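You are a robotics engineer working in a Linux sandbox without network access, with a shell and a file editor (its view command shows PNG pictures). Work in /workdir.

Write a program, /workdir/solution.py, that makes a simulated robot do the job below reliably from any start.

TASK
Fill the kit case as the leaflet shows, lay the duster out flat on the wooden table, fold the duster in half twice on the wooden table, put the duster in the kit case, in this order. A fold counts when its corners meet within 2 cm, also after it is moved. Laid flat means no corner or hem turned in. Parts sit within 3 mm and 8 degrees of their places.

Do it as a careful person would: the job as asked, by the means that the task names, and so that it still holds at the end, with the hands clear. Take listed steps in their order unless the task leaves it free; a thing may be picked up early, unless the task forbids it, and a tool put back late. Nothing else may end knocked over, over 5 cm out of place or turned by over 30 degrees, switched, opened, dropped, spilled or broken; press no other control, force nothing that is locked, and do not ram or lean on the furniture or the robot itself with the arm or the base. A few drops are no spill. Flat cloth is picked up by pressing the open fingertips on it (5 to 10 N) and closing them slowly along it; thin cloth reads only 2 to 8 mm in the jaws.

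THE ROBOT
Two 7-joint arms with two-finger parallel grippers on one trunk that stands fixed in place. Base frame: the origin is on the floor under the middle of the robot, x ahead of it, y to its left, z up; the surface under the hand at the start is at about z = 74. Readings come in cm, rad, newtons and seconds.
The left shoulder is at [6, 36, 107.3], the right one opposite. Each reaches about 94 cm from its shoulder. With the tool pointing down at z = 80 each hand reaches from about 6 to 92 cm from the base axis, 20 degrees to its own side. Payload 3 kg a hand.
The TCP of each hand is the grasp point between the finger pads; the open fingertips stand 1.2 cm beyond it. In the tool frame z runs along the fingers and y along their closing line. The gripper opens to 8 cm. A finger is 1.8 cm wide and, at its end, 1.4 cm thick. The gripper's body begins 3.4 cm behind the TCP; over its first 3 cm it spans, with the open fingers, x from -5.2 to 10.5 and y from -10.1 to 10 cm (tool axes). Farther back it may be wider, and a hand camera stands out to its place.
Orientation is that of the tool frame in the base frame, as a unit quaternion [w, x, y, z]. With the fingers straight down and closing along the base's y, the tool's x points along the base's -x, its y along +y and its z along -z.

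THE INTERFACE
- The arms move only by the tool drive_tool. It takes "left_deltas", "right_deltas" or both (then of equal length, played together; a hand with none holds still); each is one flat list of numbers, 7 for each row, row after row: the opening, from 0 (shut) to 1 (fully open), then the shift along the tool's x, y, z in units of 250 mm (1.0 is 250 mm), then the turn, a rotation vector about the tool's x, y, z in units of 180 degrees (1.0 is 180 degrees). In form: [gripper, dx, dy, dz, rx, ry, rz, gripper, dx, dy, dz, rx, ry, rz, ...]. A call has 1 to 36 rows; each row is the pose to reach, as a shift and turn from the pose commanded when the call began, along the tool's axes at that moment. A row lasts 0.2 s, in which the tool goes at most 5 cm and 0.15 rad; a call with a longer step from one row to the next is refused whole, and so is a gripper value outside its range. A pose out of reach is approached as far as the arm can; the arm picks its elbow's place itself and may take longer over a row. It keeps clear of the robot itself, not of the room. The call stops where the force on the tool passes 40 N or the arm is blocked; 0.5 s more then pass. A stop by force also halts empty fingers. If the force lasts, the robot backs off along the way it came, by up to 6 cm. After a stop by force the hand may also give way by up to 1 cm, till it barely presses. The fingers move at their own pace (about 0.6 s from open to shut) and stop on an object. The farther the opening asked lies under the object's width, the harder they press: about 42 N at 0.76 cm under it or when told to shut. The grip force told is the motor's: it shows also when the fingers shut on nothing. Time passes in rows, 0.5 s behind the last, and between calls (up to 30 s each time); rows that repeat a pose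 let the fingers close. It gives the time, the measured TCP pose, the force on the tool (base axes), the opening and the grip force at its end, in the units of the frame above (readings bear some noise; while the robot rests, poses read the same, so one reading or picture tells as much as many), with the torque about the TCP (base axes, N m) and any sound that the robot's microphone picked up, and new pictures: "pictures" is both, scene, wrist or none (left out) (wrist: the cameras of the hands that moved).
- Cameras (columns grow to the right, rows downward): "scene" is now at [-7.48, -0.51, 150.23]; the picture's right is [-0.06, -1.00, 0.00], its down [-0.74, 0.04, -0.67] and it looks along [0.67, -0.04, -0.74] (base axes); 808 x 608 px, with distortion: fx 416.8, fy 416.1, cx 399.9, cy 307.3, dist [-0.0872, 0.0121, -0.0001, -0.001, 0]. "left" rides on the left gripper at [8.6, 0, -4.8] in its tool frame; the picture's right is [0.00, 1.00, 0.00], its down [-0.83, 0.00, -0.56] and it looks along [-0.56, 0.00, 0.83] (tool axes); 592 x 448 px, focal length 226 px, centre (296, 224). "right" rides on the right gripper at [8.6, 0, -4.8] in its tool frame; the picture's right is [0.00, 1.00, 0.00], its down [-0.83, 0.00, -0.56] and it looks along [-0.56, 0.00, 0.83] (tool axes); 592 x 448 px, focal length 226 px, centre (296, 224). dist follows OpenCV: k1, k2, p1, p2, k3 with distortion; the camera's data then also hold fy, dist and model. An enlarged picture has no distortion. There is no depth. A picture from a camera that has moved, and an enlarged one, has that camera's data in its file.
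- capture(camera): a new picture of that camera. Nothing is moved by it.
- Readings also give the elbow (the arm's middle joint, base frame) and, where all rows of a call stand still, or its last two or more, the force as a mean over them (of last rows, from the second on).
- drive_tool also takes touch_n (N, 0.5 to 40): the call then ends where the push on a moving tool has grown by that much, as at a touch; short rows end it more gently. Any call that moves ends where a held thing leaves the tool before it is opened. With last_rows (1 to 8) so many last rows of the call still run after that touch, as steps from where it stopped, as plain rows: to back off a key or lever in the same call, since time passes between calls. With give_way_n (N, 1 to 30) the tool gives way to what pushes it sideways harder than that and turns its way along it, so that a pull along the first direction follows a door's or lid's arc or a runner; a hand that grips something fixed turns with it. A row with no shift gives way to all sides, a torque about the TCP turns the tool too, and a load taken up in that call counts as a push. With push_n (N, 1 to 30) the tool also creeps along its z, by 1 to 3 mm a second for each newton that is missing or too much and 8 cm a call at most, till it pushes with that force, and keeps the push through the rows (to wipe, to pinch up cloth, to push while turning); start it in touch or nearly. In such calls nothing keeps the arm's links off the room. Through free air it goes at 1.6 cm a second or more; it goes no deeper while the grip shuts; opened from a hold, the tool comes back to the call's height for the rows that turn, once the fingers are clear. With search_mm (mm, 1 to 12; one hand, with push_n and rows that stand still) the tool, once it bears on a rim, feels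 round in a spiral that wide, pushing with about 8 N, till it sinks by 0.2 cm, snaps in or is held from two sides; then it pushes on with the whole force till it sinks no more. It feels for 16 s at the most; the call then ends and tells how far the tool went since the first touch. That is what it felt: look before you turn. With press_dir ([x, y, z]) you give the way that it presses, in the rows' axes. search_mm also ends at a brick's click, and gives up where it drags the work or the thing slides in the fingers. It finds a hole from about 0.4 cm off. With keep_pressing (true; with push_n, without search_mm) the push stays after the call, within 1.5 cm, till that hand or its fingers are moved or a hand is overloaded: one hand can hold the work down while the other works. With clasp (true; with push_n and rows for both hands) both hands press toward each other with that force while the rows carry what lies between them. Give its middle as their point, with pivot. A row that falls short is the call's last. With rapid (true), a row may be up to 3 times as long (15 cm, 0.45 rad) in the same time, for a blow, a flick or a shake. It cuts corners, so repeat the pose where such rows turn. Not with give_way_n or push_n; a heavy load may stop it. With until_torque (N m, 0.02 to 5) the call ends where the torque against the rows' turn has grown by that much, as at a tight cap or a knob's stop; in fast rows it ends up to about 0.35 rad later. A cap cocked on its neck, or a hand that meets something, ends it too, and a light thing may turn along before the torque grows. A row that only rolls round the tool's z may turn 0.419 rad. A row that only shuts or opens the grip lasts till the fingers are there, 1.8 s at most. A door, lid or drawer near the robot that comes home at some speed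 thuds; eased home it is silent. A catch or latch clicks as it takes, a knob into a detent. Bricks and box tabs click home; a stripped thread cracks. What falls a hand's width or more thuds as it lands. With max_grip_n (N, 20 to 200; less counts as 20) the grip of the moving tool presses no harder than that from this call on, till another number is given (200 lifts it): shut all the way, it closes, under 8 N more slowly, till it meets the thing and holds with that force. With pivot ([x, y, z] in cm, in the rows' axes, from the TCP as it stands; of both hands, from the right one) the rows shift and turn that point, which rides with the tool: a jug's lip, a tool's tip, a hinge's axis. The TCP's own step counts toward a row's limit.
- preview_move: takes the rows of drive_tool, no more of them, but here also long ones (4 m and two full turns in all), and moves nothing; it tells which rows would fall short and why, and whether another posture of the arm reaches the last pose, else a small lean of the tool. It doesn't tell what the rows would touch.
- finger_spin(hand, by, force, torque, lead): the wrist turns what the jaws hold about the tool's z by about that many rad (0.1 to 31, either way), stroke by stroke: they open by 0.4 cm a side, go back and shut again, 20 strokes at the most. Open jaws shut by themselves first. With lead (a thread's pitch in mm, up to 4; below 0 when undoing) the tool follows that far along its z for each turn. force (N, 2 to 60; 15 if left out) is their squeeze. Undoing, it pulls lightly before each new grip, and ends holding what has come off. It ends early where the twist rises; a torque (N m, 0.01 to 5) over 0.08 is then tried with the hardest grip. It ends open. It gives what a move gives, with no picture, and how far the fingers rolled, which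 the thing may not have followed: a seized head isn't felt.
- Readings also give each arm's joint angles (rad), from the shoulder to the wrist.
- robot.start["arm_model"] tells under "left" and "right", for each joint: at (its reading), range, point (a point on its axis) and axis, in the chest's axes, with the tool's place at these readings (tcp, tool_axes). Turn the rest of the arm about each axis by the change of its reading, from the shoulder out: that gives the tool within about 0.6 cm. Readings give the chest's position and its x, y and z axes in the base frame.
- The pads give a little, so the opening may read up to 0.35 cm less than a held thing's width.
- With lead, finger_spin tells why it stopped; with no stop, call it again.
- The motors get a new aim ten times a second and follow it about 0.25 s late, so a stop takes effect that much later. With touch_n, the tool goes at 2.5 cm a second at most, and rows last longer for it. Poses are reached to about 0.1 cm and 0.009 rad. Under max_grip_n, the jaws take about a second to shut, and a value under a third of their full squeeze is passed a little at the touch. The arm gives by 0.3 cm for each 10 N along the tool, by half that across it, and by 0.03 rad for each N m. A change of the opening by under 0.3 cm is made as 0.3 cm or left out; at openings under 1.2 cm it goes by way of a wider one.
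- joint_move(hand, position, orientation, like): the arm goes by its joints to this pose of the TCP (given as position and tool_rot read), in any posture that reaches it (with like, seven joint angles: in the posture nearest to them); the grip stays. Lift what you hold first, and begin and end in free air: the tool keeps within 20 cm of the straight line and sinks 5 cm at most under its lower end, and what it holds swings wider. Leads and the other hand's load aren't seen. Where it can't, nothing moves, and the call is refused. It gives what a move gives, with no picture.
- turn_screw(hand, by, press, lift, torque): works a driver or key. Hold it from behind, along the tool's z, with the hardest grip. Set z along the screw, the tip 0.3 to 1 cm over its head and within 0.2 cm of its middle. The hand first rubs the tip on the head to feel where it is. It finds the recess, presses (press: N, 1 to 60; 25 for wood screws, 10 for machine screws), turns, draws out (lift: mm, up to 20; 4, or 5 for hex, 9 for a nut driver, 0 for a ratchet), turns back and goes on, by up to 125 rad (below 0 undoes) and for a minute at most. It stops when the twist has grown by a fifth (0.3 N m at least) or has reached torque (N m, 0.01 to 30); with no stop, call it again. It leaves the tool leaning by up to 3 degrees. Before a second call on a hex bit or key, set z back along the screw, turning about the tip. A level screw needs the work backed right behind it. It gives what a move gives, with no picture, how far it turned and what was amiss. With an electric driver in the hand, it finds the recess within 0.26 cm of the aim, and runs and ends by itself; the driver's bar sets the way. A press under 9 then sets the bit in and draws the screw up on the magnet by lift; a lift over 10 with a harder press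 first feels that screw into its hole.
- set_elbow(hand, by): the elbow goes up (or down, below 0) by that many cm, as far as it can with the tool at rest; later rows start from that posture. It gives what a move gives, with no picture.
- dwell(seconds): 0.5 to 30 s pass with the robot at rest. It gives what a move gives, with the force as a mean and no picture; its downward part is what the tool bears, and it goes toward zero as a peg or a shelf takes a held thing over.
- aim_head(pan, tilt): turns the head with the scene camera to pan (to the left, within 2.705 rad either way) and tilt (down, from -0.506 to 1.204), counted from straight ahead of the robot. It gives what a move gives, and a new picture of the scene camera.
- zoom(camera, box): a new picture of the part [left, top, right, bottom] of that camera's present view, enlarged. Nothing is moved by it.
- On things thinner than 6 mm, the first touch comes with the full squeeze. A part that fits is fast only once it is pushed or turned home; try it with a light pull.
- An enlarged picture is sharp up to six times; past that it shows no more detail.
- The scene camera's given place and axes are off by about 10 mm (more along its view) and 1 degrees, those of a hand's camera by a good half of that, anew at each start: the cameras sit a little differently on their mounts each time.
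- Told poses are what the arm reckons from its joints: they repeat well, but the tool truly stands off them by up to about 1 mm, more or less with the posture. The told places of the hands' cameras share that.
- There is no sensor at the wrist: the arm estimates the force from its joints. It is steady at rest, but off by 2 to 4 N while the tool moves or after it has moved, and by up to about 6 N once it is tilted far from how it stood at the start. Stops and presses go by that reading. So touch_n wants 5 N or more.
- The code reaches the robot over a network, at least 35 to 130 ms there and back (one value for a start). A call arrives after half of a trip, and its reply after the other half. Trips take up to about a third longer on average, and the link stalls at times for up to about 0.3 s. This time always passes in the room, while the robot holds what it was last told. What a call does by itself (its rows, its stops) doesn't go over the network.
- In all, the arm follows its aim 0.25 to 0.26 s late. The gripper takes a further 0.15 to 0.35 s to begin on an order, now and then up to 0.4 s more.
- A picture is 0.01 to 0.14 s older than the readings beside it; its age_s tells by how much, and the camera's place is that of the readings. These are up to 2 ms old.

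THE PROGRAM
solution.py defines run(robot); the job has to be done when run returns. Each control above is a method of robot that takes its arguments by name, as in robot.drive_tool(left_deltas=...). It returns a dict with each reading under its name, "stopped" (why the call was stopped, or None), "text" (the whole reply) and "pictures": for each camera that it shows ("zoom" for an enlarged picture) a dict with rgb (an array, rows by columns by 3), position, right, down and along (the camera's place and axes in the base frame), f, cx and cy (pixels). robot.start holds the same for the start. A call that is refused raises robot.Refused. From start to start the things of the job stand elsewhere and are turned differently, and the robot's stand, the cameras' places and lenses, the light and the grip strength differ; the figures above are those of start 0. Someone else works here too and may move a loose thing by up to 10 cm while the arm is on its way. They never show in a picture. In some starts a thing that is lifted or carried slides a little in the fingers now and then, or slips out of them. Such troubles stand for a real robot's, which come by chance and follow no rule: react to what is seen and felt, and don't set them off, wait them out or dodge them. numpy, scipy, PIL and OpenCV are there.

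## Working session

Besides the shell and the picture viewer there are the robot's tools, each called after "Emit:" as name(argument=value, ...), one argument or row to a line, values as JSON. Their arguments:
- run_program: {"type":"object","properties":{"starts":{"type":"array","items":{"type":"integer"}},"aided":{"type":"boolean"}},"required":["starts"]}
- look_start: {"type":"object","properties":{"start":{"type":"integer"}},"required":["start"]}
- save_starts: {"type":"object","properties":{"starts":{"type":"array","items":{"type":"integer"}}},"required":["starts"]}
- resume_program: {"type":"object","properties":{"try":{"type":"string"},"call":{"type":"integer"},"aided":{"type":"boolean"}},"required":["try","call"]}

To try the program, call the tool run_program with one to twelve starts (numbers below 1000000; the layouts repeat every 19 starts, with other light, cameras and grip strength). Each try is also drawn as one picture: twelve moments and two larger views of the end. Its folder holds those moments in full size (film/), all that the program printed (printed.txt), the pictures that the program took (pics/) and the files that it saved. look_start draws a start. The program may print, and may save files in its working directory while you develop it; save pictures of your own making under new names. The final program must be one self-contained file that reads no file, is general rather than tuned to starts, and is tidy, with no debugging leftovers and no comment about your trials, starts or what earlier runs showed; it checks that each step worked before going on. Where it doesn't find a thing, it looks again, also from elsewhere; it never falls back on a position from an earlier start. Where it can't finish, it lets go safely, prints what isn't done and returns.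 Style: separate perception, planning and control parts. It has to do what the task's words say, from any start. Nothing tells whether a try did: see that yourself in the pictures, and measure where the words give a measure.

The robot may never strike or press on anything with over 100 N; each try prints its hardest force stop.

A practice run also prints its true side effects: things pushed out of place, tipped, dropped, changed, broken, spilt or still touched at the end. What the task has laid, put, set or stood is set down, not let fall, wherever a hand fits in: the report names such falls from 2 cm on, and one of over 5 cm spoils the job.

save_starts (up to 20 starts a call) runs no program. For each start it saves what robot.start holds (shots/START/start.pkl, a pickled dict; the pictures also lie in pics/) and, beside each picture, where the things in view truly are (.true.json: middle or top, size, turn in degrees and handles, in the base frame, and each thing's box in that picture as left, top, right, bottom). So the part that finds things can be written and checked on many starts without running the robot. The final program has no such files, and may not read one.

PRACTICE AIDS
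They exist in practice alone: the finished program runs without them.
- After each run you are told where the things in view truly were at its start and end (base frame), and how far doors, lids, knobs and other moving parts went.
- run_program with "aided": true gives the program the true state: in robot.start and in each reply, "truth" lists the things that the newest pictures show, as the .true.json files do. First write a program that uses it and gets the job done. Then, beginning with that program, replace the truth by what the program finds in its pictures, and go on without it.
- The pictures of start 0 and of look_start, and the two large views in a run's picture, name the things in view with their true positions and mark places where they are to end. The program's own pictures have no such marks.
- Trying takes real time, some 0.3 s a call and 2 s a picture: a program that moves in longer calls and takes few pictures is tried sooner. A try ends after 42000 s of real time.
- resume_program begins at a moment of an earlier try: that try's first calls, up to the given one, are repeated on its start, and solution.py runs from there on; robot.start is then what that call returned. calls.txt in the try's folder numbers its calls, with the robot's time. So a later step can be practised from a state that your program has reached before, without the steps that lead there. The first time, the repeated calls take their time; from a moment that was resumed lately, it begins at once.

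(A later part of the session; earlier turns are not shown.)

```bash
cd /workdir && ls -la . src dev && wc -l src/*.py dev/*.py && cat dev/build.sh
```

```text
.:
total 116
drwxr-xr-x 11 agent agent  4096 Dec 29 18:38 .
drwxr-xr-x 22 root  root   4096 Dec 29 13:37 ..
drwxr-xr-x  2 agent agent  4096 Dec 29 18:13 __pycache__
drwxr-xr-x  2 agent agent  4096 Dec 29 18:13 dev
drwxr-xr-x  3 agent agent  4096 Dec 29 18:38 old
drwxr-xr-x  2 agent agent  4096 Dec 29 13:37 pics
drwxr-xr-x 69 agent agent  4096 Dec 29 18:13 runs
drwxr-xr-x 21 agent agent  4096 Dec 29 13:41 shots
-rw-r--r--  1 agent agent 63022 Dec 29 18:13 solution.py
drwxr-xr-x  2 agent agent  4096 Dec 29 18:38 src
drwxr-xr-x  3 agent agent  4096 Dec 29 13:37 start0
drwxr-xr-x  2 agent agent  4096 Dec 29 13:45 v

dev:
total 188
drwxr-xr-x  2 agent agent 4096 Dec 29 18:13 .
drwxr-xr-x 11 agent agent 4096 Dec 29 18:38 ..
-rw-r--r--  1 agent agent 2885 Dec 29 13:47 base.py
-rw-r--r--  1 agent agent  948 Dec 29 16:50 brief.py
-rwxr-xr-x  1 agent agent  203 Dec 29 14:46 build.sh
-rw-r--r--  1 agent agent 1213 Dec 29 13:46 cam.py
-rw-r--r--  1 agent agent  640 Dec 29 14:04 crop.py
-rw-r--r--  1 agent agent  981 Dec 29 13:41 e1.py
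-rw-r--r--  1 agent agent 1337 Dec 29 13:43 e2.py
-rw-r--r--  1 agent agent  991 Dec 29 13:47 e3.py
-rw-r--r--  1 agent agent 1183 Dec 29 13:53 e4.py
-rw-r--r--  1 agent agent  902 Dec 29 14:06 e5.py
-rw-r--r--  1 agent agent 2193 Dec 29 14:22 e6.py
-rw-r--r--  1 agent agent 4299 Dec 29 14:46 f1.py
-rw-r--r--  1 agent agent 3741 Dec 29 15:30 f2.py
-rw-r--r--  1 agent agent 4954 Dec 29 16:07 f3.py
-rw-r--r--  1 agent agent 1612 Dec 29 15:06 g1.py
-rwxr-xr-x  1 agent agent  275 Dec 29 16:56 last.sh
-rw-r--r--  1 agent agent  731 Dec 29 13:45 mont.py
-rw-r--r--  1 agent agent 2435 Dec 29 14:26 mounts.pkl
-rw-r--r--  1 agent agent 3078 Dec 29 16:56 r.py
-rw-r--r--  1 agent agent  745 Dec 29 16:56 r1.py
-rw-r--r--  1 agent agent  973 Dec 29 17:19 r2.py
-rw-r--r--  1 agent agent 1452 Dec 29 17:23 r3.py
-rw-r--r--  1 agent agent  943 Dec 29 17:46 r4.py
-rw-r--r--  1 agent agent 1293 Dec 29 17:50 r5.py
-rw-r--r--  1 agent agent 1256 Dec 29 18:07 r6.py
-rw-r--r--  1 agent agent 1837 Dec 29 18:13 r7.py
-rw-r--r--  1 agent agent  358 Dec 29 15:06 resume.py
-rw-r--r--  1 agent agent 3325 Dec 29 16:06 spy.py
-rw-r--r--  1 agent agent  460 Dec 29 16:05 t_bias.py
-rw-r--r--  1 agent agent 1808 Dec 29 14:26 t_cal.py
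-rw-r--r--  1 agent agent 1310 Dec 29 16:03 t_corner.py
-rw-r--r--  1 agent agent  951 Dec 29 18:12 t_fold1.py
-rw-r--r--  1 agent agent 3881 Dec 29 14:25 t_layout.py
-rw-r--r--  1 agent agent  844 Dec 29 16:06 t_pairs.py
-rw-r--r--  1 agent agent 1070 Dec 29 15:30 t_replay.py
-rw-r--r--  1 agent agent 1106 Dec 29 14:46 t_sheet.py
-rw-r--r--  1 agent agent  993 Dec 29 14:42 t_table.py
-rw-r--r--  1 agent agent  596 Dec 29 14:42 t_table0.py
-rw-r--r--  1 agent agent 1015 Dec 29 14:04 tops.py
-rw-r--r--  1 agent agent 1240 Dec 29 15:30 work.py
-rw-r--r--  1 agent agent 8544 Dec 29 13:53 x_cloth.py

src:
total 80
drwxr-xr-x  2 agent agent  4096 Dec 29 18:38 .
drwxr-xr-x 11 agent agent  4096 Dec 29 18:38 ..
-rw-r--r--  1 agent agent  3221 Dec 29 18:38 a_geometry.py
-rw-r--r--  1 agent agent  4867 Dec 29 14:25 b_pictures.py
-rw-r--r--  1 agent agent  6032 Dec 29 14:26 c_case.py
-rw-r--r--  1 agent agent  3483 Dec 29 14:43 d_table.py
-rw-r--r--  1 agent agent  5254 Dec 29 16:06 e_sheet.py
-rw-r--r--  1 agent agent  7493 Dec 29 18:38 g_room.py
-rw-r--r--  1 agent agent  7317 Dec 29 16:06 h_plan_duster.py
-rw-r--r--  1 agent agent  6625 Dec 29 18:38 k_arms.py
-rw-r--r--  1 agent agent  3545 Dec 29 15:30 m_place.py
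-rw-r--r--  1 agent agent 10725 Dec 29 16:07 p_duster.py
   104 src/a_geometry.py
   109 src/b_pictures.py
   132 src/c_case.py
    69 src/d_table.py
   109 src/e_sheet.py
   173 src/g_room.py
   145 src/h_plan_duster.py
   138 src/k_arms.py
    72 src/m_place.py
   214 src/p_duster.py
    60 dev/base.py
    14 dev/brief.py
    24 dev/cam.py
     9 dev/crop.py
    17 dev/e1.py
    25 dev/e2.py
    19 dev/e3.py
    26 dev/e4.py
    19 dev/e5.py
    33 dev/e6.py
    75 dev/f1.py
    54 dev/f2.py
    73 dev/f3.py
    22 dev/g1.py
    15 dev/mont.py
    42 dev/r.py
    11 dev/r1.py
    13 dev/r2.py
    16 dev/r3.py
    12 dev/r4.py
    12 dev/r5.py
    15 dev/r6.py
    20 dev/r7.py
     5 dev/resume.py
    51 dev/spy.py
     9 dev/t_bias.py
    30 dev/t_cal.py
    25 dev/t_corner.py
    13 dev/t_fold1.py
    59 dev/t_layout.py
    11 dev/t_pairs.py
    16 dev/t_replay.py
    14 dev/t_sheet.py
    15 dev/t_table.py
     9 dev/t_table0.py
    18 dev/tops.py
    22 dev/work.py
   158 dev/x_cloth.py
  2346 total
#!/bin/bash
# build.sh tail.py... : the program's parts plus the harness and an experiment
cd /workdir; cat src/*.py dev/spy.py "$@" > solution.py; python3 -m py_compile solution.py && wc -l solution.py
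```

```bash
cd /workdir && cat src/a_geometry.py src/b_pictures.py
```

```text
"""Fill the cleaning kit, lay the duster flat, fold it twice and put it in the case.

Lengths are in cm, angles in degrees, and places in the robot's base frame.
The file has four parts: geometry, perception, planning and control.
"""
import contextlib
import itertools

import cv2
import numpy as np
from scipy import ndimage, optimize, spatial
from scipy.spatial.transform import Rotation

# =====================================================================================
# Geometry
# =====================================================================================

TABLE_Z = 74.0
FINGERTIP = 1.2                      # the fingertips' reach beyond the TCP
HANDS = ("left", "right")
SIDE = {"left": 1.0, "right": -1.0}
UP = np.array([0.0, 0.0, 1.0])


def unit(v):
    v = np.asarray(v, float)
    return v / max(np.linalg.norm(v), 1e-9)


def dist(a, b):
    return float(np.linalg.norm(np.asarray(a, float) - np.asarray(b, float)))


def at(point, z):
    """The point with the same x and y at height z."""
    return np.array([point[0], point[1], z], float)


def bearing(v):
    return float(np.degrees(np.arctan2(v[1], v[0])))


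def heading(angle):
    return np.array([np.cos(np.radians(angle)), np.sin(np.radians(angle))])


def perp(v):
    return np.array([-v[1], v[0]], float)


def wrap(angle, period=360.0):
    return (angle + period / 2) % period - period / 2


def about(axis, angle):
    return Rotation.from_rotvec(unit(axis) * np.radians(angle)).as_matrix()


def turn_between(a, b):
    return Rotation.from_matrix(a.T @ b).as_rotvec()


class Pose:
    """The place and attitude of a tool.

    With no pitch and roll the fingers point down and the hand's camera looks toward the
    bearing `yaw`; the fingers close across that bearing. A positive pitch leans the hand
    away from its camera's side, and roll leans it along its closing line.
    """
    DOWN = np.diag([-1.0, 1.0, -1.0])

    def __init__(self, position, yaw=0.0, pitch=0.0, roll=0.0):
        self.position = np.array(position, float)
        self.angles = np.array([yaw, pitch, roll], float)
        self.yaw = float(yaw)
        self.axes = Rotation.from_euler("ZYX", self.angles, degrees=True).as_matrix() @ self.DOWN

    @staticmethod
    def from_axes(position, axes):
        return Pose(position, *Rotation.from_matrix(axes @ Pose.DOWN).as_euler("ZYX", degrees=True))

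    @staticmethod
    def read(reply, hand):
        w, x, y, z = reply[hand + "_tool_rot"]
        return Pose.from_axes(reply[hand + "_position"], Rotation.from_quat([x, y, z, w]).as_matrix())

    def moved_to(self, position):
        return Pose(position, *self.angles)

    def shifted(self, shift):
        return self.moved_to(self.position + shift)

    def raised_to(self, z):
        return self.moved_to(at(self.position, z))

    def turned(self, axis, angle):
        return Pose.from_axes(self.position, about(axis, angle) @ self.axes)

    def toward(self, other, share):
        return Pose(self.position + (other.position - self.position) * share,
                    *(self.angles + (other.angles - self.angles) * share))

    def place(self, local):
        return self.position + np.asarray(local, float) @ self.axes.T


# =====================================================================================
# Perception
# =====================================================================================

class Picture:
    """A picture free of distortion, with the place and axes of its camera."""

    def __init__(self, rgb, position, axes, f, centre):
        self.rgb, self.position, self.axes, self.f, self.centre = rgb, position, axes, f, centre

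    @staticmethod
    def read(data):
        axes = Rotation.from_matrix([data["right"], data["down"], data["along"]]).as_matrix()
        return Picture(np.ascontiguousarray(data["rgb"], np.float32),
                       np.array(data["position"], float), axes, data["f"],
                       np.array([data["cx"], data["cy"]]))

    def remounted(self, mount):
        """The same picture from a camera shifted (cm) and turned (rad) along its own axes."""
        return Picture(self.rgb, self.position + mount[:3] @ self.axes,
                       Rotation.from_rotvec(mount[3:6]).as_matrix() @ self.axes,
                       self.f, self.centre)

    def tinted(self, gains):
        return Picture(self.rgb * np.float32(gains), self.position, self.axes, self.f, self.centre)

    @property
    def size(self):
        return np.array(self.rgb.shape[1::-1])

    def project(self, points):
        seen = (np.asarray(points, float) - self.position) @ self.axes.T
        return self.f * seen[..., :2] / np.maximum(seen[..., 2:], 1e-2) + self.centre

    def rays(self, pixels):
        flat = (np.asarray(pixels, float) - self.centre) / self.f
        return np.concatenate([flat, np.ones_like(flat[..., :1])], -1) @ self.axes

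    def on_level(self, pixels, z):
        rays = self.rays(pixels)
        return self.position + rays * (z - self.position[2]) / np.minimum(rays[..., 2:], -1e-6)

    def shows(self, pixels, margin=1.0):
        return np.all((pixels > margin) & (pixels < self.size - margin), axis=-1)

    def sample(self, pixels, image=None):
        where = np.float32(pixels - 0.5)
        return cv2.remap(self.rgb if image is None else image, where[..., 0], where[..., 1],
                         cv2.INTER_LINEAR)

    def box_round(self, points, margin=6):
        pixels = self.project(points)
        low = np.clip(pixels.min(0) - margin, 0, self.size - 16)
        high = np.clip(pixels.max(0) + margin, low + 16, self.size)
        return [int(v) for v in (*low, *high)]


class Plan:
    """A level plane as seen from straight above: rows run along x, columns along y."""

    def __init__(self, picture, low, high, z, cell):
        self.low, self.cell = np.array(low, float), cell
        x, y = np.meshgrid(np.arange(low[0], high[0], cell), np.arange(low[1], high[1], cell),
                           indexing="ij")
        self.places = np.stack([x, y], -1)
        pixels = picture.project(np.stack([x, y, np.full_like(x, z)], -1))
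        self.seen = picture.shows(pixels)
        self.rgb = picture.sample(pixels)


def trace_edges(picture, image, points, normals, reach, signed=True):
    """Finds a model's edges in `image`, within `reach` cm along their normals.

    With `signed`, only steps that rise along the normal count. Returns for each point the
    pixel of the edge, the direction across it, the pixels per cm and the step's strength.
    """
    start = picture.project(points)
    along = (picture.project(points + normals * 0.01) - start) / 0.01
    scale = np.linalg.norm(along, axis=1)
    offsets = np.linspace(-reach, reach, 41)
    pixels = start[:, None] + along[:, None] * offsets[None, :, None]
    profile = picture.sample(pixels, image).reshape(len(points), len(offsets), -1)
    blur = np.clip(0.7 / (np.median(scale) * (offsets[1] - offsets[0])), 0.7, 6)
    slope = ndimage.gaussian_filter1d(profile, blur, axis=1, order=1, mode="nearest") * blur
    slope = np.maximum(slope[..., 0], 0) if signed else np.linalg.norm(slope, axis=2)
    best = np.argmax(slope * (1 - 0.4 * (offsets / reach) ** 2), axis=1).clip(1, len(offsets) - 2)
    before, peak, after = (slope[np.arange(len(points)), best + k] for k in (-1, 0, 1))
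    between = np.clip(0.5 * (after - before) / np.maximum(2 * peak - before - after, 1e-6), -1, 1)
    found = offsets[best] + between * (offsets[1] - offsets[0])
    strength = peak * picture.shows(pixels).all(1) * (np.abs(found) < 0.9 * reach)
    return start + along * found[:, None], along / scale[:, None], scale, strength


def brightness(rgb):
    return rgb.mean(-1)


def blueness(rgb):
    return (rgb[..., 2] - rgb[..., 0]) / (rgb[..., 2] + rgb[..., 0] + 20)


def largest_patch(mask, weight=None):
    labels, count = ndimage.label(mask)
    if count == 0:
        return mask
    sizes = ndimage.sum(mask if weight is None else weight, labels, np.arange(1, count + 1))
    return labels == 1 + np.argmax(sizes)
```

```bash
cd /workdir && cat src/g_room.py src/k_arms.py
```

```text
# =====================================================================================
# Planning
# =====================================================================================
# A step is a dict that gives a pose for one hand or for both.

SHOULDER = {hand: np.array([6.0, 36.0 * SIDE[hand], 107.3]) for hand in HANDS}
WRIST_MIDDLE = {"left": -50.0, "right": 45.0}    # the middle of each wrist's range of yaw
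FULL_OPENING = 8.0


def box_points(low, high, spacing=1.2):
    """Points all over the faces of a box."""
    ticks = [np.linspace(a, b, int(np.ceil((b - a) / spacing)) + 1) for a, b in zip(low, high)]
    points = np.stack(np.meshgrid(*ticks), -1).reshape(-1, 3)
    return points[np.any((points == low) | (points == high), axis=1)]


HAND_BODY = np.vstack([
    box_points((-2.3, -10.2, -5.0), (2.3, 10.2, -3.4)),
    box_points((-3.2, -10.2, -10.2), (3.2, 10.2, -5.0)),
    box_points((-5.2, -2.0, -8.6), (-2.0, 2.0, -4.4)),
    box_points((3.0, -1.7, -7.6), (11.0, 1.7, -3.4)),
    [[5 * np.cos(a), 5 * np.sin(a), z] for a in np.arange(0, 6.2, 0.4) for z in range(-26, -10, 3)]])
FINGER = np.vstack([box_points((-0.9, 0.0, -1.0), (0.9, 1.4, FINGERTIP), 0.5),
                    box_points((-1.05, 0.6, -3.4), (1.05, 2.5, -1.0), 0.6)])


def finger_points(opening):
    finger = FINGER + [0, opening / 2, 0]
    return np.vstack([finger, finger * [1, -1, 1]])


def resting(pose, opening, z):
    """The pose, raised or lowered so that the fingers reach down to z."""
    return pose.shifted(UP * (z - pose.place(finger_points(opening))[:, 2].min()))


def wrist_turn(hand, pose):
    """The pose's yaw, counted from the middle of the wrist's range."""
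    return wrap(pose.yaw - bearing(pose.position - SHOULDER[hand]) - WRIST_MIDDLE[hand])


def unwound(hand, pose):
    """The same pose, its yaw told as the wrist reaches it."""
    middle = bearing(pose.position - SHOULDER[hand]) + WRIST_MIDDLE[hand]
    return Pose(pose.position, middle + wrist_turn(hand, pose), *pose.angles[1:])


def arm_stretch(hand, pose):
    """The distance from the shoulder to the wrist: 20 with the arm folded, 72 with it straight."""
    x, y, z = (pose.place([0, 0, -20.7]) - SHOULDER[hand]) @ pose.axes
    return float(np.hypot(np.hypot(x, y) - 8.8, z))


def reaches(hand, pose):
    return 23 < arm_stretch(hand, pose) < 70.5 and abs(wrist_turn(hand, pose)) < 152


def pulled_into_reach(hand, pose):
    """The pose, shifted toward the shoulder as far as the arm needs."""
    back = at(unit((SHOULDER[hand] - pose.position)[:2]), 0)
    while arm_stretch(hand, pose) > 69 and dist(pose.position[:2], SHOULDER[hand][:2]) > 40:
        pose = pose.shifted(back)
    return pose


def leaned_into_reach(hand, pose):
    """The pose, leaning toward the shoulder or away from it as far as the arm needs."""
    axis = np.cross(UP, SHOULDER[hand] - pose.position) * np.sign(arm_stretch(hand, pose) - 45)
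    for lean in range(0, 37, 2):
        leaned = pose.turned(axis, lean)
        if 24.5 < arm_stretch(hand, leaned) < 69:
            break
    return leaned


def interpolated(start, steps, length, turn):
    """Steps from `start` on that are at most `length` cm and `turn` degrees apart."""
    fine = []
    for step in steps:
        legs = {hand: (unwound(hand, start[hand]), unwound(hand, step.get(hand, start[hand])))
                for hand in start}
        count = 1 + int(max(max(dist(a.position, b.position) / length,
                                (0.3 * np.abs(a.angles - b.angles).sum()
                                 + 0.7 * dist(a.angles, b.angles)) / turn) for a, b in legs.values()))
        fine += [{hand: a.toward(b, (k + 1) / count) for hand, (a, b) in legs.items()}
                 for k in range(count)]
        start = fine[-1]
    return fine


class Solid:
    """A convex obstacle, given by points on its faces and their outward normals."""

    def __init__(self, faces):
        self.normals = np.array([unit(normal) for _, normal in faces])
        self.offsets = np.array([point @ unit(normal) for point, normal in faces])

    @staticmethod
    def box(middle, half, yaw=0.0):
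        axes = about(UP, yaw).T
        return Solid([(middle + sign * axes[k] * half[k], sign * axes[k])
                      for k in range(3) for sign in (-1, 1)])

    def distance(self, points):
        return float((points @ self.normals.T - self.offsets).max(1).min())


class Post:
    """An upright cylinder as an obstacle."""

    def __init__(self, place, radius, top):
        self.place, self.radius, self.top = np.array(place[:2], float), radius, top

    def distance(self, points):
        out = np.linalg.norm(points[:, :2] - self.place, axis=1) - self.radius
        return float(np.maximum(out, points[:, 2] - self.top).min())


def fixtures(table):
    """The leaflet, and the wall that runs along the table's right edge."""
    right, left = (at(end, TABLE_Z) for end in table.leaflet)
    along = unit(left - right)
    back = np.cross(along, UP)
    face = -back * np.cos(np.radians(LEAFLET_LEAN)) + UP * np.sin(np.radians(LEAFLET_LEAN))
    leaflet = Solid([(right, face), (right, -along), (left, along),
                     (right + back * LEAFLET_DEPTH, back), (right + UP * LEAFLET_HEIGHT, UP)])
    return [leaflet, Solid([(np.array([0, table.right, 0]), [0, 1, 0])])]


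def case_solids(case):
    """The case's three free walls and its rack."""
    (x, y), rim = CASE_HALF - 0.2, RIM_Z - TABLE_Z
    boxes = [((-x, 0), (0.3, y, rim)), ((0, y), (x, 0.3, rim)), ((0, -y), (x, 0.3, rim)),
             ((RACK_LOW + RACK_HIGH) / 2, (*(RACK_HIGH - RACK_LOW) / 2 + 0.4, RACK_Z - TABLE_Z))]
    return [Solid.box(case.place(middle, TABLE_Z), half, case.yaw) for middle, half in boxes]


def clearance(obstacles, pose, opening):
    """How near a hand comes to the obstacles, or its body to the table."""
    body = pose.place(HAND_BODY)
    points = np.vstack([body, pose.place(finger_points(opening))])
    return min([body[:, 2].min() - TABLE_Z] + [obstacle.distance(points) for obstacle in obstacles])


def arm_line(hand, pose):
    """Points along the forearm and the wrist, with the elbow up."""
    shoulder, top = SHOULDER[hand], pose.place([0, 0, -20.7])
    inward = (shoulder - top) @ pose.axes
    wrist = top + pose.axes[:, :2] @ unit(inward[:2]) * 8.8
    way, length = unit(wrist - shoulder), min(dist(wrist, shoulder), 71.9)
    along = (32.7 ** 2 - 39.3 ** 2 + length ** 2) / (2 * length)
    elbow = shoulder + way * along + unit(UP - way * way[2]) * np.sqrt(max(32.7 ** 2 - along ** 2, 0))
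    return np.vstack([np.linspace(elbow, wrist, 12), np.linspace(wrist, top, 3),
                      pose.place([[0, 0, z] for z in (-25, -15)])])


def arms_gap(step):
    """The room left between the two arms."""
    lines = [arm_line(hand, step[hand]) for hand in HANDS]
    left, right = (step[hand].place(HAND_BODY[::3]) for hand in HANDS)
    return float(min(spatial.distance.cdist(*lines).min() - 14,
                     spatial.distance.cdist(left, right).min() - 0.5,
                     spatial.distance.cdist(left, lines[1]).min() - 7,
                     spatial.distance.cdist(right, lines[0]).min() - 7))


def is_free(obstacles, step, opening=0.0):
    """Whether the hands reach a step, clear of the room and of each other."""
    return (all(reaches(hand, pose) and clearance(obstacles, pose, opening) > 0.5
                for hand, pose in step.items()) and (len(step) < 2 or arms_gap(step) > 1.0))


# =====================================================================================
# Control
# =====================================================================================

class Unfinished(Exception):
    """A part of the job can't be done."""


class Arms:
    """Moves the hands through steps in the base frame and keeps the latest readings."""
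    ROWS, ROW_TURN = 36, 7.2

    def __init__(self, robot):
        self.robot = robot
        self.readings = dict(robot.start)
        self.opening = {hand: self.width(hand) for hand in HANDS}
        self.obstacles = []
        self.stopped = None

    def pose(self, hand):
        return unwound(hand, Pose.read(self.readings, hand))

    def poses(self, hands=HANDS):
        return {hand: self.pose(hand) for hand in hands}

    def width(self, hand):
        return self.readings[hand + "_gripper_width"]

    def force(self, hand):
        return np.array(self.readings[hand + "_ft_force"])

    def is_at(self, step):
        return all(dist(self.pose(hand).position, pose.position) < 1.2
                   and np.linalg.norm(turn_between(self.pose(hand).axes, pose.axes)) < 0.06
                   for hand, pose in step.items())

    def deltas(self, rows, openings):
        """The robot's form of steps, each with an opening for every hand."""
        return {hand + "_deltas": [
            float(value) for row, opening in zip(rows, openings)
            for value in (np.clip(opening[hand] / FULL_OPENING, 0, 1),
                          *(row[hand].position - now.position) @ now.axes / 25,
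                          *turn_between(now.axes, row[hand].axes) / np.pi)]
            for hand, now in self.poses(rows[0]).items()}

    def send(self, rows, openings, **options):
        """Drives through short steps in one call; True unless it is stopped."""
        self.readings.update(self.robot.drive_tool(pictures="none", **self.deltas(rows, openings), **options))
        self.opening.update(openings[-1])
        self.stopped = self.readings["stopped"]
        return not self.stopped

    def move(self, *steps, pace=4.5, opening=None, **options):
        """Takes the hands through steps, `pace` cm a row; True if they arrive."""
        hands = [hand for hand in HANDS if any(hand in step for step in steps)]
        for hand in hands:
            self.lift_elbow(hand)
        grip = {hand: self.opening[hand] if opening is None else opening for hand in hands}
        rows = interpolated(self.poses(hands), steps, pace, self.ROW_TURN)
        batches = (rows[first:first + self.ROWS] for first in range(0, len(rows), self.ROWS))
        return all(self.send(batch, [grip] * len(batch), **options) and self.is_at(batch[-1])
                   for batch in batches)

    def can_follow(self, steps):
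        """Whether the way through these steps is clear of the room, and the robot can take it."""
        samples = interpolated(self.poses(), steps, 6.0, 20.0)[1:]
        moving = {hand for step in steps for hand in step}
        if any(arms_gap(step) < 0.5 or min(clearance(self.obstacles, step[hand], 0.0) for hand in moving) < 0.3
               for step in samples):
            return False
        rows = interpolated(self.poses(), steps, 40.0, 70.0)[:self.ROWS]
        try:
            reply = self.robot.preview_move(**self.deltas(rows, [self.opening] * len(rows)))
        except self.robot.Refused:
            return False
        return "fall short" not in reply["text"]

    def travel(self, goal, onward=(), opening=None):
        """Takes hands through free air to a step, one first if need be, provided they can go onward."""
        routes = [[goal]] + [[{hand: goal[hand]}, goal] for hand in goal if len(goal) > 1]
        route = next((route for route in routes if self.can_follow([*route, *onward])), None)
        return route is not None and self.move(*route, opening=opening)

    def lift_elbow(self, hand):
        """Brings an elbow back up that has wandered aside, so that it stays clear of the room."""
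        pose = self.pose(hand)
        aside = perp(unit((pose.place([0, 0, -20.7]) - SHOULDER[hand])[:2]))
        if pose.position[2] > 81 and abs((self.readings[hand + "_elbow"] - SHOULDER[hand])[:2] @ aside) > 9:
            with contextlib.suppress(self.robot.Refused):
                self.readings.update(self.robot.set_elbow(hand=hand, by=20))

    def untangle(self, hand, pose):
        """Takes an arm by its joints to a pose, with the elbow up and the wrist unwound."""
        azimuth = np.radians(bearing(pose.position - SHOULDER[hand])) * -SIDE[hand]
        roll = azimuth + np.radians(unwound(hand, pose).yaw) * SIDE[hand]
        x, y, z, w = Rotation.from_matrix(pose.axes).as_quat()
        with contextlib.suppress(self.robot.Refused):
            self.readings.update(self.robot.joint_move(
                hand=hand, position=pose.position.tolist(), orientation=[w, x, y, z],
                like=[azimuth, -0.5, 0.0, 2.5, 0.0, 1.1, roll]))

    def jaws(self, hands, opening, rows=1, **options):
        """Opens or shuts the fingers, evenly over so many rows."""
        return self.send([self.poses(hands)] * rows,
                         [{hand: self.opening[hand] + (opening - self.opening[hand]) * (k + 1) / rows
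                           for hand in hands} for k in range(rows)], **options)

    def shift(self, hands, shift, **options):
        return self.move({hand: self.pose(hand).shifted(shift) for hand in hands}, **options)

    def rise(self, hands, z, **options):
        """Lifts those hands straight up that are lower than z."""
        low = {hand: leaned_into_reach(hand, pose.raised_to(z)) for hand, pose in self.poses(hands).items()
               if pose.position[2] < z - 0.5}
        return not low or self.move(low, **options)


class Eyes:
    """Takes pictures with the hands' cameras, corrected for their mounts and colour casts."""

    def __init__(self, robot):
        self.robot = robot
        self.mount = {hand: np.zeros(6) for hand in HANDS}
        self.gains = {}

    def corrected(self, hand, data):
        picture = Picture.read(data).remounted(self.mount[hand])
        return picture.tinted(self.gains.setdefault(hand, wood_gains(picture)))

    def look(self, hand):
        return self.corrected(hand, self.robot.capture(camera=hand)["pictures"][hand])

    def enlarge(self, hand, picture, points):
        """An enlarged picture of the points, which the hand's present `picture` shows."""
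        box = picture.box_round(points)
        return self.corrected(hand, self.robot.zoom(camera=hand, box=box)["pictures"]["zoom"])
```

```bash
cd /workdir && cat src/c_case.py src/d_table.py src/e_sheet.py
```

```text
# The kit case, measured from its middle: x runs from the tray to the rack of sockets.
RACK_Z = TABLE_Z + 4.0
CASE_HALF = np.array([15.0, 10.8])
RIM_Z = TABLE_Z + 2.6
TRAY_MIDDLE = np.array([-4.3, 0.0])
TRAY_HALF = np.array([10.2, 10.3])
TRAY_Z = TABLE_Z + 0.4
ROW_X = 11.23
HOLES = {"bottle": (8.2, 1.65), "tube": (4.1, 1.25), "tin": (-0.3, 1.95), "brush": (-4.5, 1.0)}
SLOT = (np.array([ROW_X, -8.4]), np.array([2.95, 0.9]))
LABEL = (np.array([7.38, 0.0]), np.array([0.66, 4.5]))
RACK_LOW, RACK_HIGH = np.array([6.3, -10.4]), np.array([14.5, 10.4])


class Case:
    def __init__(self, x, y, yaw):
        self.middle, self.yaw = np.array([x, y]), yaw

    def place(self, local, z=RACK_Z):
        local = np.asarray(local, float)[..., :2]
        flat = self.middle + local @ about(UP, self.yaw)[:2, :2].T
        return np.concatenate([flat, np.full_like(flat[..., :1], z)], -1)

    def local(self, points):
        return (np.asarray(points, float)[..., :2] - self.middle) @ about(UP, self.yaw)[:2, :2]

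    def socket(self, name, z=RACK_Z):
        return self.place([ROW_X, HOLES[name][0]] if name in HOLES else SLOT[0], z)

    def rack_corners(self):
        return self.place(list(itertools.product(*zip(RACK_LOW, RACK_HIGH))))

    def edges(self, names):
        """Points on the named sockets' and the label's edges; normals point to the bright side."""
        points, normals = [], []
        ring = np.array([heading(a) for a in range(0, 360, 10)])
        for name in names:
            if name in HOLES:
                points.append([ROW_X, HOLES[name][0]] + HOLES[name][1] * ring)
                normals.append(ring)
        for (middle, half), sign in [(LABEL, -1)] + [(SLOT, 1)] * ("cartridge" in names):
            for normal in (heading(a) for a in range(0, 360, 90)):
                spread = np.linspace(-0.8, 0.8, 10)[:, None] * perp(normal)
                points.append(middle + (normal + spread) * half)
                normals.append(np.tile(sign * normal, (10, 1)))
        return self.place(np.vstack(points)), Case(0, 0, self.yaw).place(np.vstack(normals), 0)


ALL_SOCKETS = (*HOLES, "cartridge")


def match_rack(picture, low, high, cell, yaws):
    """The case whose rack best matches the picture between `low` and `high`, and the match."""
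    plan = Plan(picture, low, high, RACK_Z, cell)
    grey = brightness(plan.rgb)
    best = (-1.0, None)
    for yaw in yaws:
        frame = Case(0, 0, yaw)
        corners = frame.rack_corners()[:, :2]
        origin = corners.min(0)
        spans = (np.arange(a, b, cell) for a, b in zip(origin, corners.max(0)))
        local = frame.local(np.stack(np.meshgrid(*spans, indexing="ij"), -1))
        model = np.full(local.shape[:2], 0.5, np.float32)
        for y, radius in HOLES.values():
            model[np.linalg.norm(local - [ROW_X, y], axis=-1) < radius] = 0.15
        for (middle, half), shade in ((SLOT, 0.15), (LABEL, 0.7)):
            model[np.all(np.abs(local - middle) < half, axis=-1)] = shade
        inside = np.all((local > RACK_LOW) & (local < RACK_HIGH), axis=-1).astype(np.float32)
        scores = cv2.matchTemplate(grey, model, cv2.TM_CCOEFF_NORMED, mask=inside)
        scores[~np.isfinite(scores) | (scores > 1)] = 0
        if scores.max() > best[0]:
            shift = np.array(np.unravel_index(scores.argmax(), scores.shape)) * cell
            best = (float(scores.max()), Case(*(plan.low + shift - origin), yaw))
    return best[1], best[0]


def edge_misfit(picture, points, traced):
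    """How far (cm) the model's points lie from the edges traced for them."""
    pixels, across, scale, strength = traced
    misfit = ((picture.project(points) - pixels) * across).sum(1) / scale
    return misfit[strength > 0.25 * np.percentile(strength, 70)]


def trace_rack(picture, guess):
    """The edges of the empty rack in a picture whose camera is only roughly known."""
    corners = guess.rack_corners()[:, :2]
    case, score = match_rack(picture, corners.min(0) - 4, corners.max(0) + 4, 0.12, [guess.yaw])
    if score < 0.6:
        return None
    points, normals = case.edges(ALL_SOCKETS)
    grey, mount = brightness(picture.rgb), np.zeros(6)
    for reach in (0.6, 0.3, 0.2):
        traced = trace_edges(picture.remounted(mount), grey, points, normals, reach)
        mount = optimize.least_squares(
            lambda m: np.r_[edge_misfit(picture.remounted(m), points, traced) / 0.02,
                            m / [3, 3, 3, 0.1, 0.1, 0.1]], mount, loss="soft_l1").x
    return traced


def calibrate(views, guess, fixed=False):
    """The camera's mount and the case's place from (picture, traced edges) of several poses.

    With `fixed`, the case is known to stand at `guess`. Also returns the typical misfit in cm.
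    """
    start = np.array([*guess.middle, guess.yaw])
    leeway = np.r_[[0.5] * 3, [0.012] * 3, [0.01] * 3 if fixed else [5.0] * 3]

    def misfits(q):
        points = Case(*(start + q[6:])).edges(ALL_SOCKETS)[0]
        return np.concatenate([edge_misfit(picture.remounted(q[:6]), points, traced)
                               for picture, traced in views])

    q = optimize.least_squares(lambda q: np.r_[misfits(q) / 0.1, q / leeway], np.zeros(9),
                               loss="soft_l1", x_scale=leeway).x
    return q[:6], Case(*(start + q[6:])), float(np.median(np.abs(misfits(q))))


def refine_case(picture, case, names, reach=0.5):
    """The case shifted so that the named empty sockets fit the picture, or None if they don't."""
    grey = brightness(picture.rgb)
    for reach in (reach, 0.25, 0.15):
        points, normals = case.edges(names)
        traced = trace_edges(picture, grey, points, normals, reach)
        if np.count_nonzero(traced[3]) < 25:
            return None
        fit = optimize.least_squares(
            lambda s: edge_misfit(picture, points + np.r_[s, 0], traced) / 0.02, np.zeros(2),
            loss="cauchy")
        case = Case(*(case.middle + fit.x), case.yaw)
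    return case if np.median(np.abs(fit.fun)) < 2.5 else None


LEAFLET_WIDTH, LEAFLET_HEIGHT, LEAFLET_DEPTH, LEAFLET_LEAN = 42.0, 26.5, 19.5, 27.0
WOOD = np.float32([160, 125, 85])    # the table's colour, to which pictures are balanced


def hues(rgb):
    """Colour without brightness."""
    return np.log((rgb[..., [0, 2]] + 4) / (rgb[..., [1]] + 4))


def wood_gains(picture):
    """The gains that give the table in this picture its standard colour."""
    rgb = cv2.blur(picture.rgb, (5, 5))[::3, ::3].reshape(-1, 3)
    hue = hues(rgb)
    brown = (hue[:, 0] > 0.1) & (hue[:, 0] < 0.5) & (hue[:, 1] < -0.18) & (hue[:, 1] > -0.8)
    return WOOD / np.median(rgb[brown], axis=0) if brown.sum() > 200 else np.ones(3)


def is_wood(rgb):
    return np.all(np.abs(hues(rgb) - hues(WOOD)) < [0.11, 0.2], axis=-1) & (brightness(rgb) > 55)


class Table:
    """The edges of the table top, and the foot of the leaflet that stands on it."""

    def __init__(self, pictures):
        plans = [Plan(picture, (10, -100), (130, 80), TABLE_Z, 0.3) for picture in pictures]
        wood = np.any([is_wood(plan.rgb) & plan.seen for plan in plans], axis=0)
        wood = ndimage.binary_opening(wood, iterations=3)
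        wood &= largest_patch(ndimage.binary_dilation(wood, iterations=10))
        places = plans[0].places
        rows, columns = (np.flatnonzero(wood.sum(axis) > 40) for axis in (1, 0))
        self.found = len(rows) > 100 and len(columns) > 300
        if not self.found:
            return
        self.front = places[int(np.percentile(wood[:, columns].argmax(0), 60)), 0, 0]
        self.back = places[rows[-1], 0, 0]
        self.right, self.left = places[0, columns[[0, -1]], 1]
        paper = sum(plan.seen * (brightness(plan.rgb) > 135) * (np.abs(hues(plan.rgb)[..., 1]) < 0.17)
                    for plan in plans) / np.maximum(sum(plan.seen * 1.0 for plan in plans), 1)
        self.leaflet, match = self.match_leaflet(plans[0], paper * self.holds(places, 1.0))
        self.found = match > 0.3

    def holds(self, points, margin=0.0):
        low, high = np.array([self.front, self.right]), np.array([self.back, self.left])
        return np.all((points[..., :2] > low + margin) & (points[..., :2] < high - margin), axis=-1)

    @staticmethod
    def match_leaflet(plan, paper):
        """The right and left end of the straight edge at which the paper begins, and the match."""
        best = (0.0, None)
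        x, y = np.meshgrid(*[np.arange(-24, 24.1, plan.cell)] * 2, indexing="ij")
        for slant in np.arange(-30, 31, 1.5):
            back = heading(slant)
            behind, along = x * back[0] + y * back[1], np.abs(y * back[0] - x * back[1])
            strip = (behind > 0) & (behind < 2) & (along < LEAFLET_WIDTH / 2)
            before = (behind < 0) & (behind > -2) & (along < LEAFLET_WIDTH / 2)
            kernel = np.float32(strip / strip.sum() - before / before.sum())
            scores = cv2.filter2D(np.float32(paper), -1, kernel, borderType=cv2.BORDER_CONSTANT)
            if scores.max() > best[0]:
                middle = plan.places[np.unravel_index(scores.argmax(), scores.shape)] - 0.5 * back
                best = (scores.max(), middle + np.outer([-0.5, 0.5], perp(back)) * LEAFLET_WIDTH)
        return best[1], best[0]

    def clear_to(self, right, left):
        """How far back the table is bare of the leaflet between these two values of y."""
        foot = np.linspace(*self.leaflet, 43)
        return min([self.back, *foot[(foot[:, 1] > right) & (foot[:, 1] < left), 0]])


DUSTER_SIDE = 33.3
OUTLINE_STEP = 0.25


class Tip:
    """A convex corner of the duster's outline; `crisp` if two hems lie flat and meet in it."""

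    def __init__(self, index, place, angle, inward, runs=(0.0, 0.0), crisp=False):
        self.index, self.place, self.angle, self.inward = index, place, angle, inward
        self.runs, self.crisp = runs, crisp


class Sheet:
    """The duster's outline as it is seen from above."""

    def __init__(self, plan, threshold=0.2):
        self.low, self.cell = plan.low, plan.cell
        blue = cv2.GaussianBlur(blueness(plan.rgb), (0, 0), 1) * plan.seen
        mask = ndimage.binary_opening(blue > threshold, iterations=2)
        mask = ndimage.binary_fill_holes(largest_patch(mask, blue > 0.33))
        self.area = mask.sum() * self.cell ** 2
        self.found = self.area > 60
        if not self.found:
            return
        self.cut = not ndimage.binary_erosion(plan.seen, iterations=3)[mask].all()
        self.middle = plan.places[mask].mean(0)
        self.inside = self.cell * np.where(mask, ndimage.distance_transform_edt(mask) - 0.5,
                                           0.5 - ndimage.distance_transform_edt(~mask))
        self.outline = self.trace(mask)
        self.tips = self.find_tips()

    def trace(self, mask):
        """Evenly spaced points round the mask, counter-clockwise."""
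        contours = cv2.findContours(np.uint8(mask), cv2.RETR_EXTERNAL, cv2.CHAIN_APPROX_NONE)[0]
        ring = self.low + self.cell * max(contours, key=len)[:, 0, ::-1]
        if cv2.contourArea(np.float32(ring), True) < 0:
            ring = ring[::-1]
        ring = ndimage.uniform_filter1d(ring, 3, axis=0, mode="wrap")
        way = np.r_[0, np.cumsum(np.linalg.norm(np.diff(ring, axis=0), axis=1))]
        steps = np.arange(0, way[-1], OUTLINE_STEP)
        return np.stack([np.interp(steps, way, ring[:, k]) for k in (0, 1)], 1)

    def depth(self, points):
        """How far points lie inside the outline."""
        cells = (np.asarray(points, float)[..., :2] - self.low) / self.cell
        return ndimage.map_coordinates(self.inside, np.moveaxis(np.atleast_2d(cells), -1, 0),
                                       order=1, cval=-9.0)

    def stretch(self, first, count):
        return self.outline[(first + np.sign(count) * np.arange(abs(count) + 1)) % len(self.outline)]

    @staticmethod
    def bulge(line):
        """How far a stretch of the outline strays from its chord."""
        return float(np.abs((line - line[0]) @ perp(unit(line[-1] - line[0]))).max())

    def straight_run(self, index, way):
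        count = 8
        while count < 150 and self.bulge(self.stretch(index, way * (count + 4))) < 0.8:
            count += 4
        return count * OUTLINE_STEP

    def find_tips(self, span=12):
        ahead, behind = (np.roll(self.outline, k, 0) - self.outline for k in (-span, span))
        angles = np.degrees(np.arctan2(behind[:, 1], behind[:, 0])
                            - np.arctan2(ahead[:, 1], ahead[:, 0])) % 360
        sharpest = ndimage.minimum_filter1d(angles, 2 * span + 1, mode="wrap")
        return [Tip(i, self.outline[i], angles[i], heading(bearing(ahead[i]) + angles[i] / 2),
                    (self.straight_run(i, -1), self.straight_run(i, 1)), self.is_crisp(i))
                for i in np.flatnonzero((angles == sharpest) & (angles < 140))]

    def is_crisp(self, index):
        sides = [self.stretch(index + 4 * way, 28 * way) for way in (-1, 1)]
        ways = [unit(side[-6:].mean(0) - side[:6].mean(0)) for side in sides]
        across = [side @ perp(way) for side, way in zip(sides, ways)]
        if max(np.abs(values - values.mean()).max() for values in across) > 0.19 or abs(
                ways[0] @ ways[1]) > 0.3:
            return False
        apex = np.linalg.solve([perp(way) for way in ways], [values.mean() for values in across])
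        return dist(apex, self.outline[index]) < 0.55

    def tip_near(self, point):
        return min(self.tips, key=lambda tip: dist(tip.place, point[:2]))

    def tip_at(self, index):
        """Any point of the outline, treated as a tip."""
        index %= len(self.outline)
        along = unit(self.stretch(index, 8)[-1] - self.stretch(index, -8)[-1])
        return Tip(index, self.outline[index], 180.0, perp(along))

    def quadrilateral(self):
        """The corners of the four straight lines that most of the outline follows.

        They run counter-clockwise from the far right one.
        """
        box = cv2.boxPoints(cv2.minAreaRect(np.float32(self.outline)))
        angles = wrap(bearing(box[1] - box[0]), 90) + np.array([0.0, 90, 180, 270])
        offsets = (self.outline @ heading(angles)).max(0)
        for _ in range(3):
            side = (self.outline @ heading(angles) - offsets).argmax(1)
            fit = optimize.least_squares(
                lambda q: np.r_[(self.outline * heading(q[4:][side]).T).sum(1) - q[side],
                                (q[4:] - angles) / 20],
                [*offsets, *angles], loss="soft_l1", f_scale=0.2).x
            offsets, angles = fit[:4], fit[4:]
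        return np.array([np.linalg.solve(heading(angles[[k - 1, k]]).T, offsets[[k - 1, k]])
                         for k in range(4)])
```

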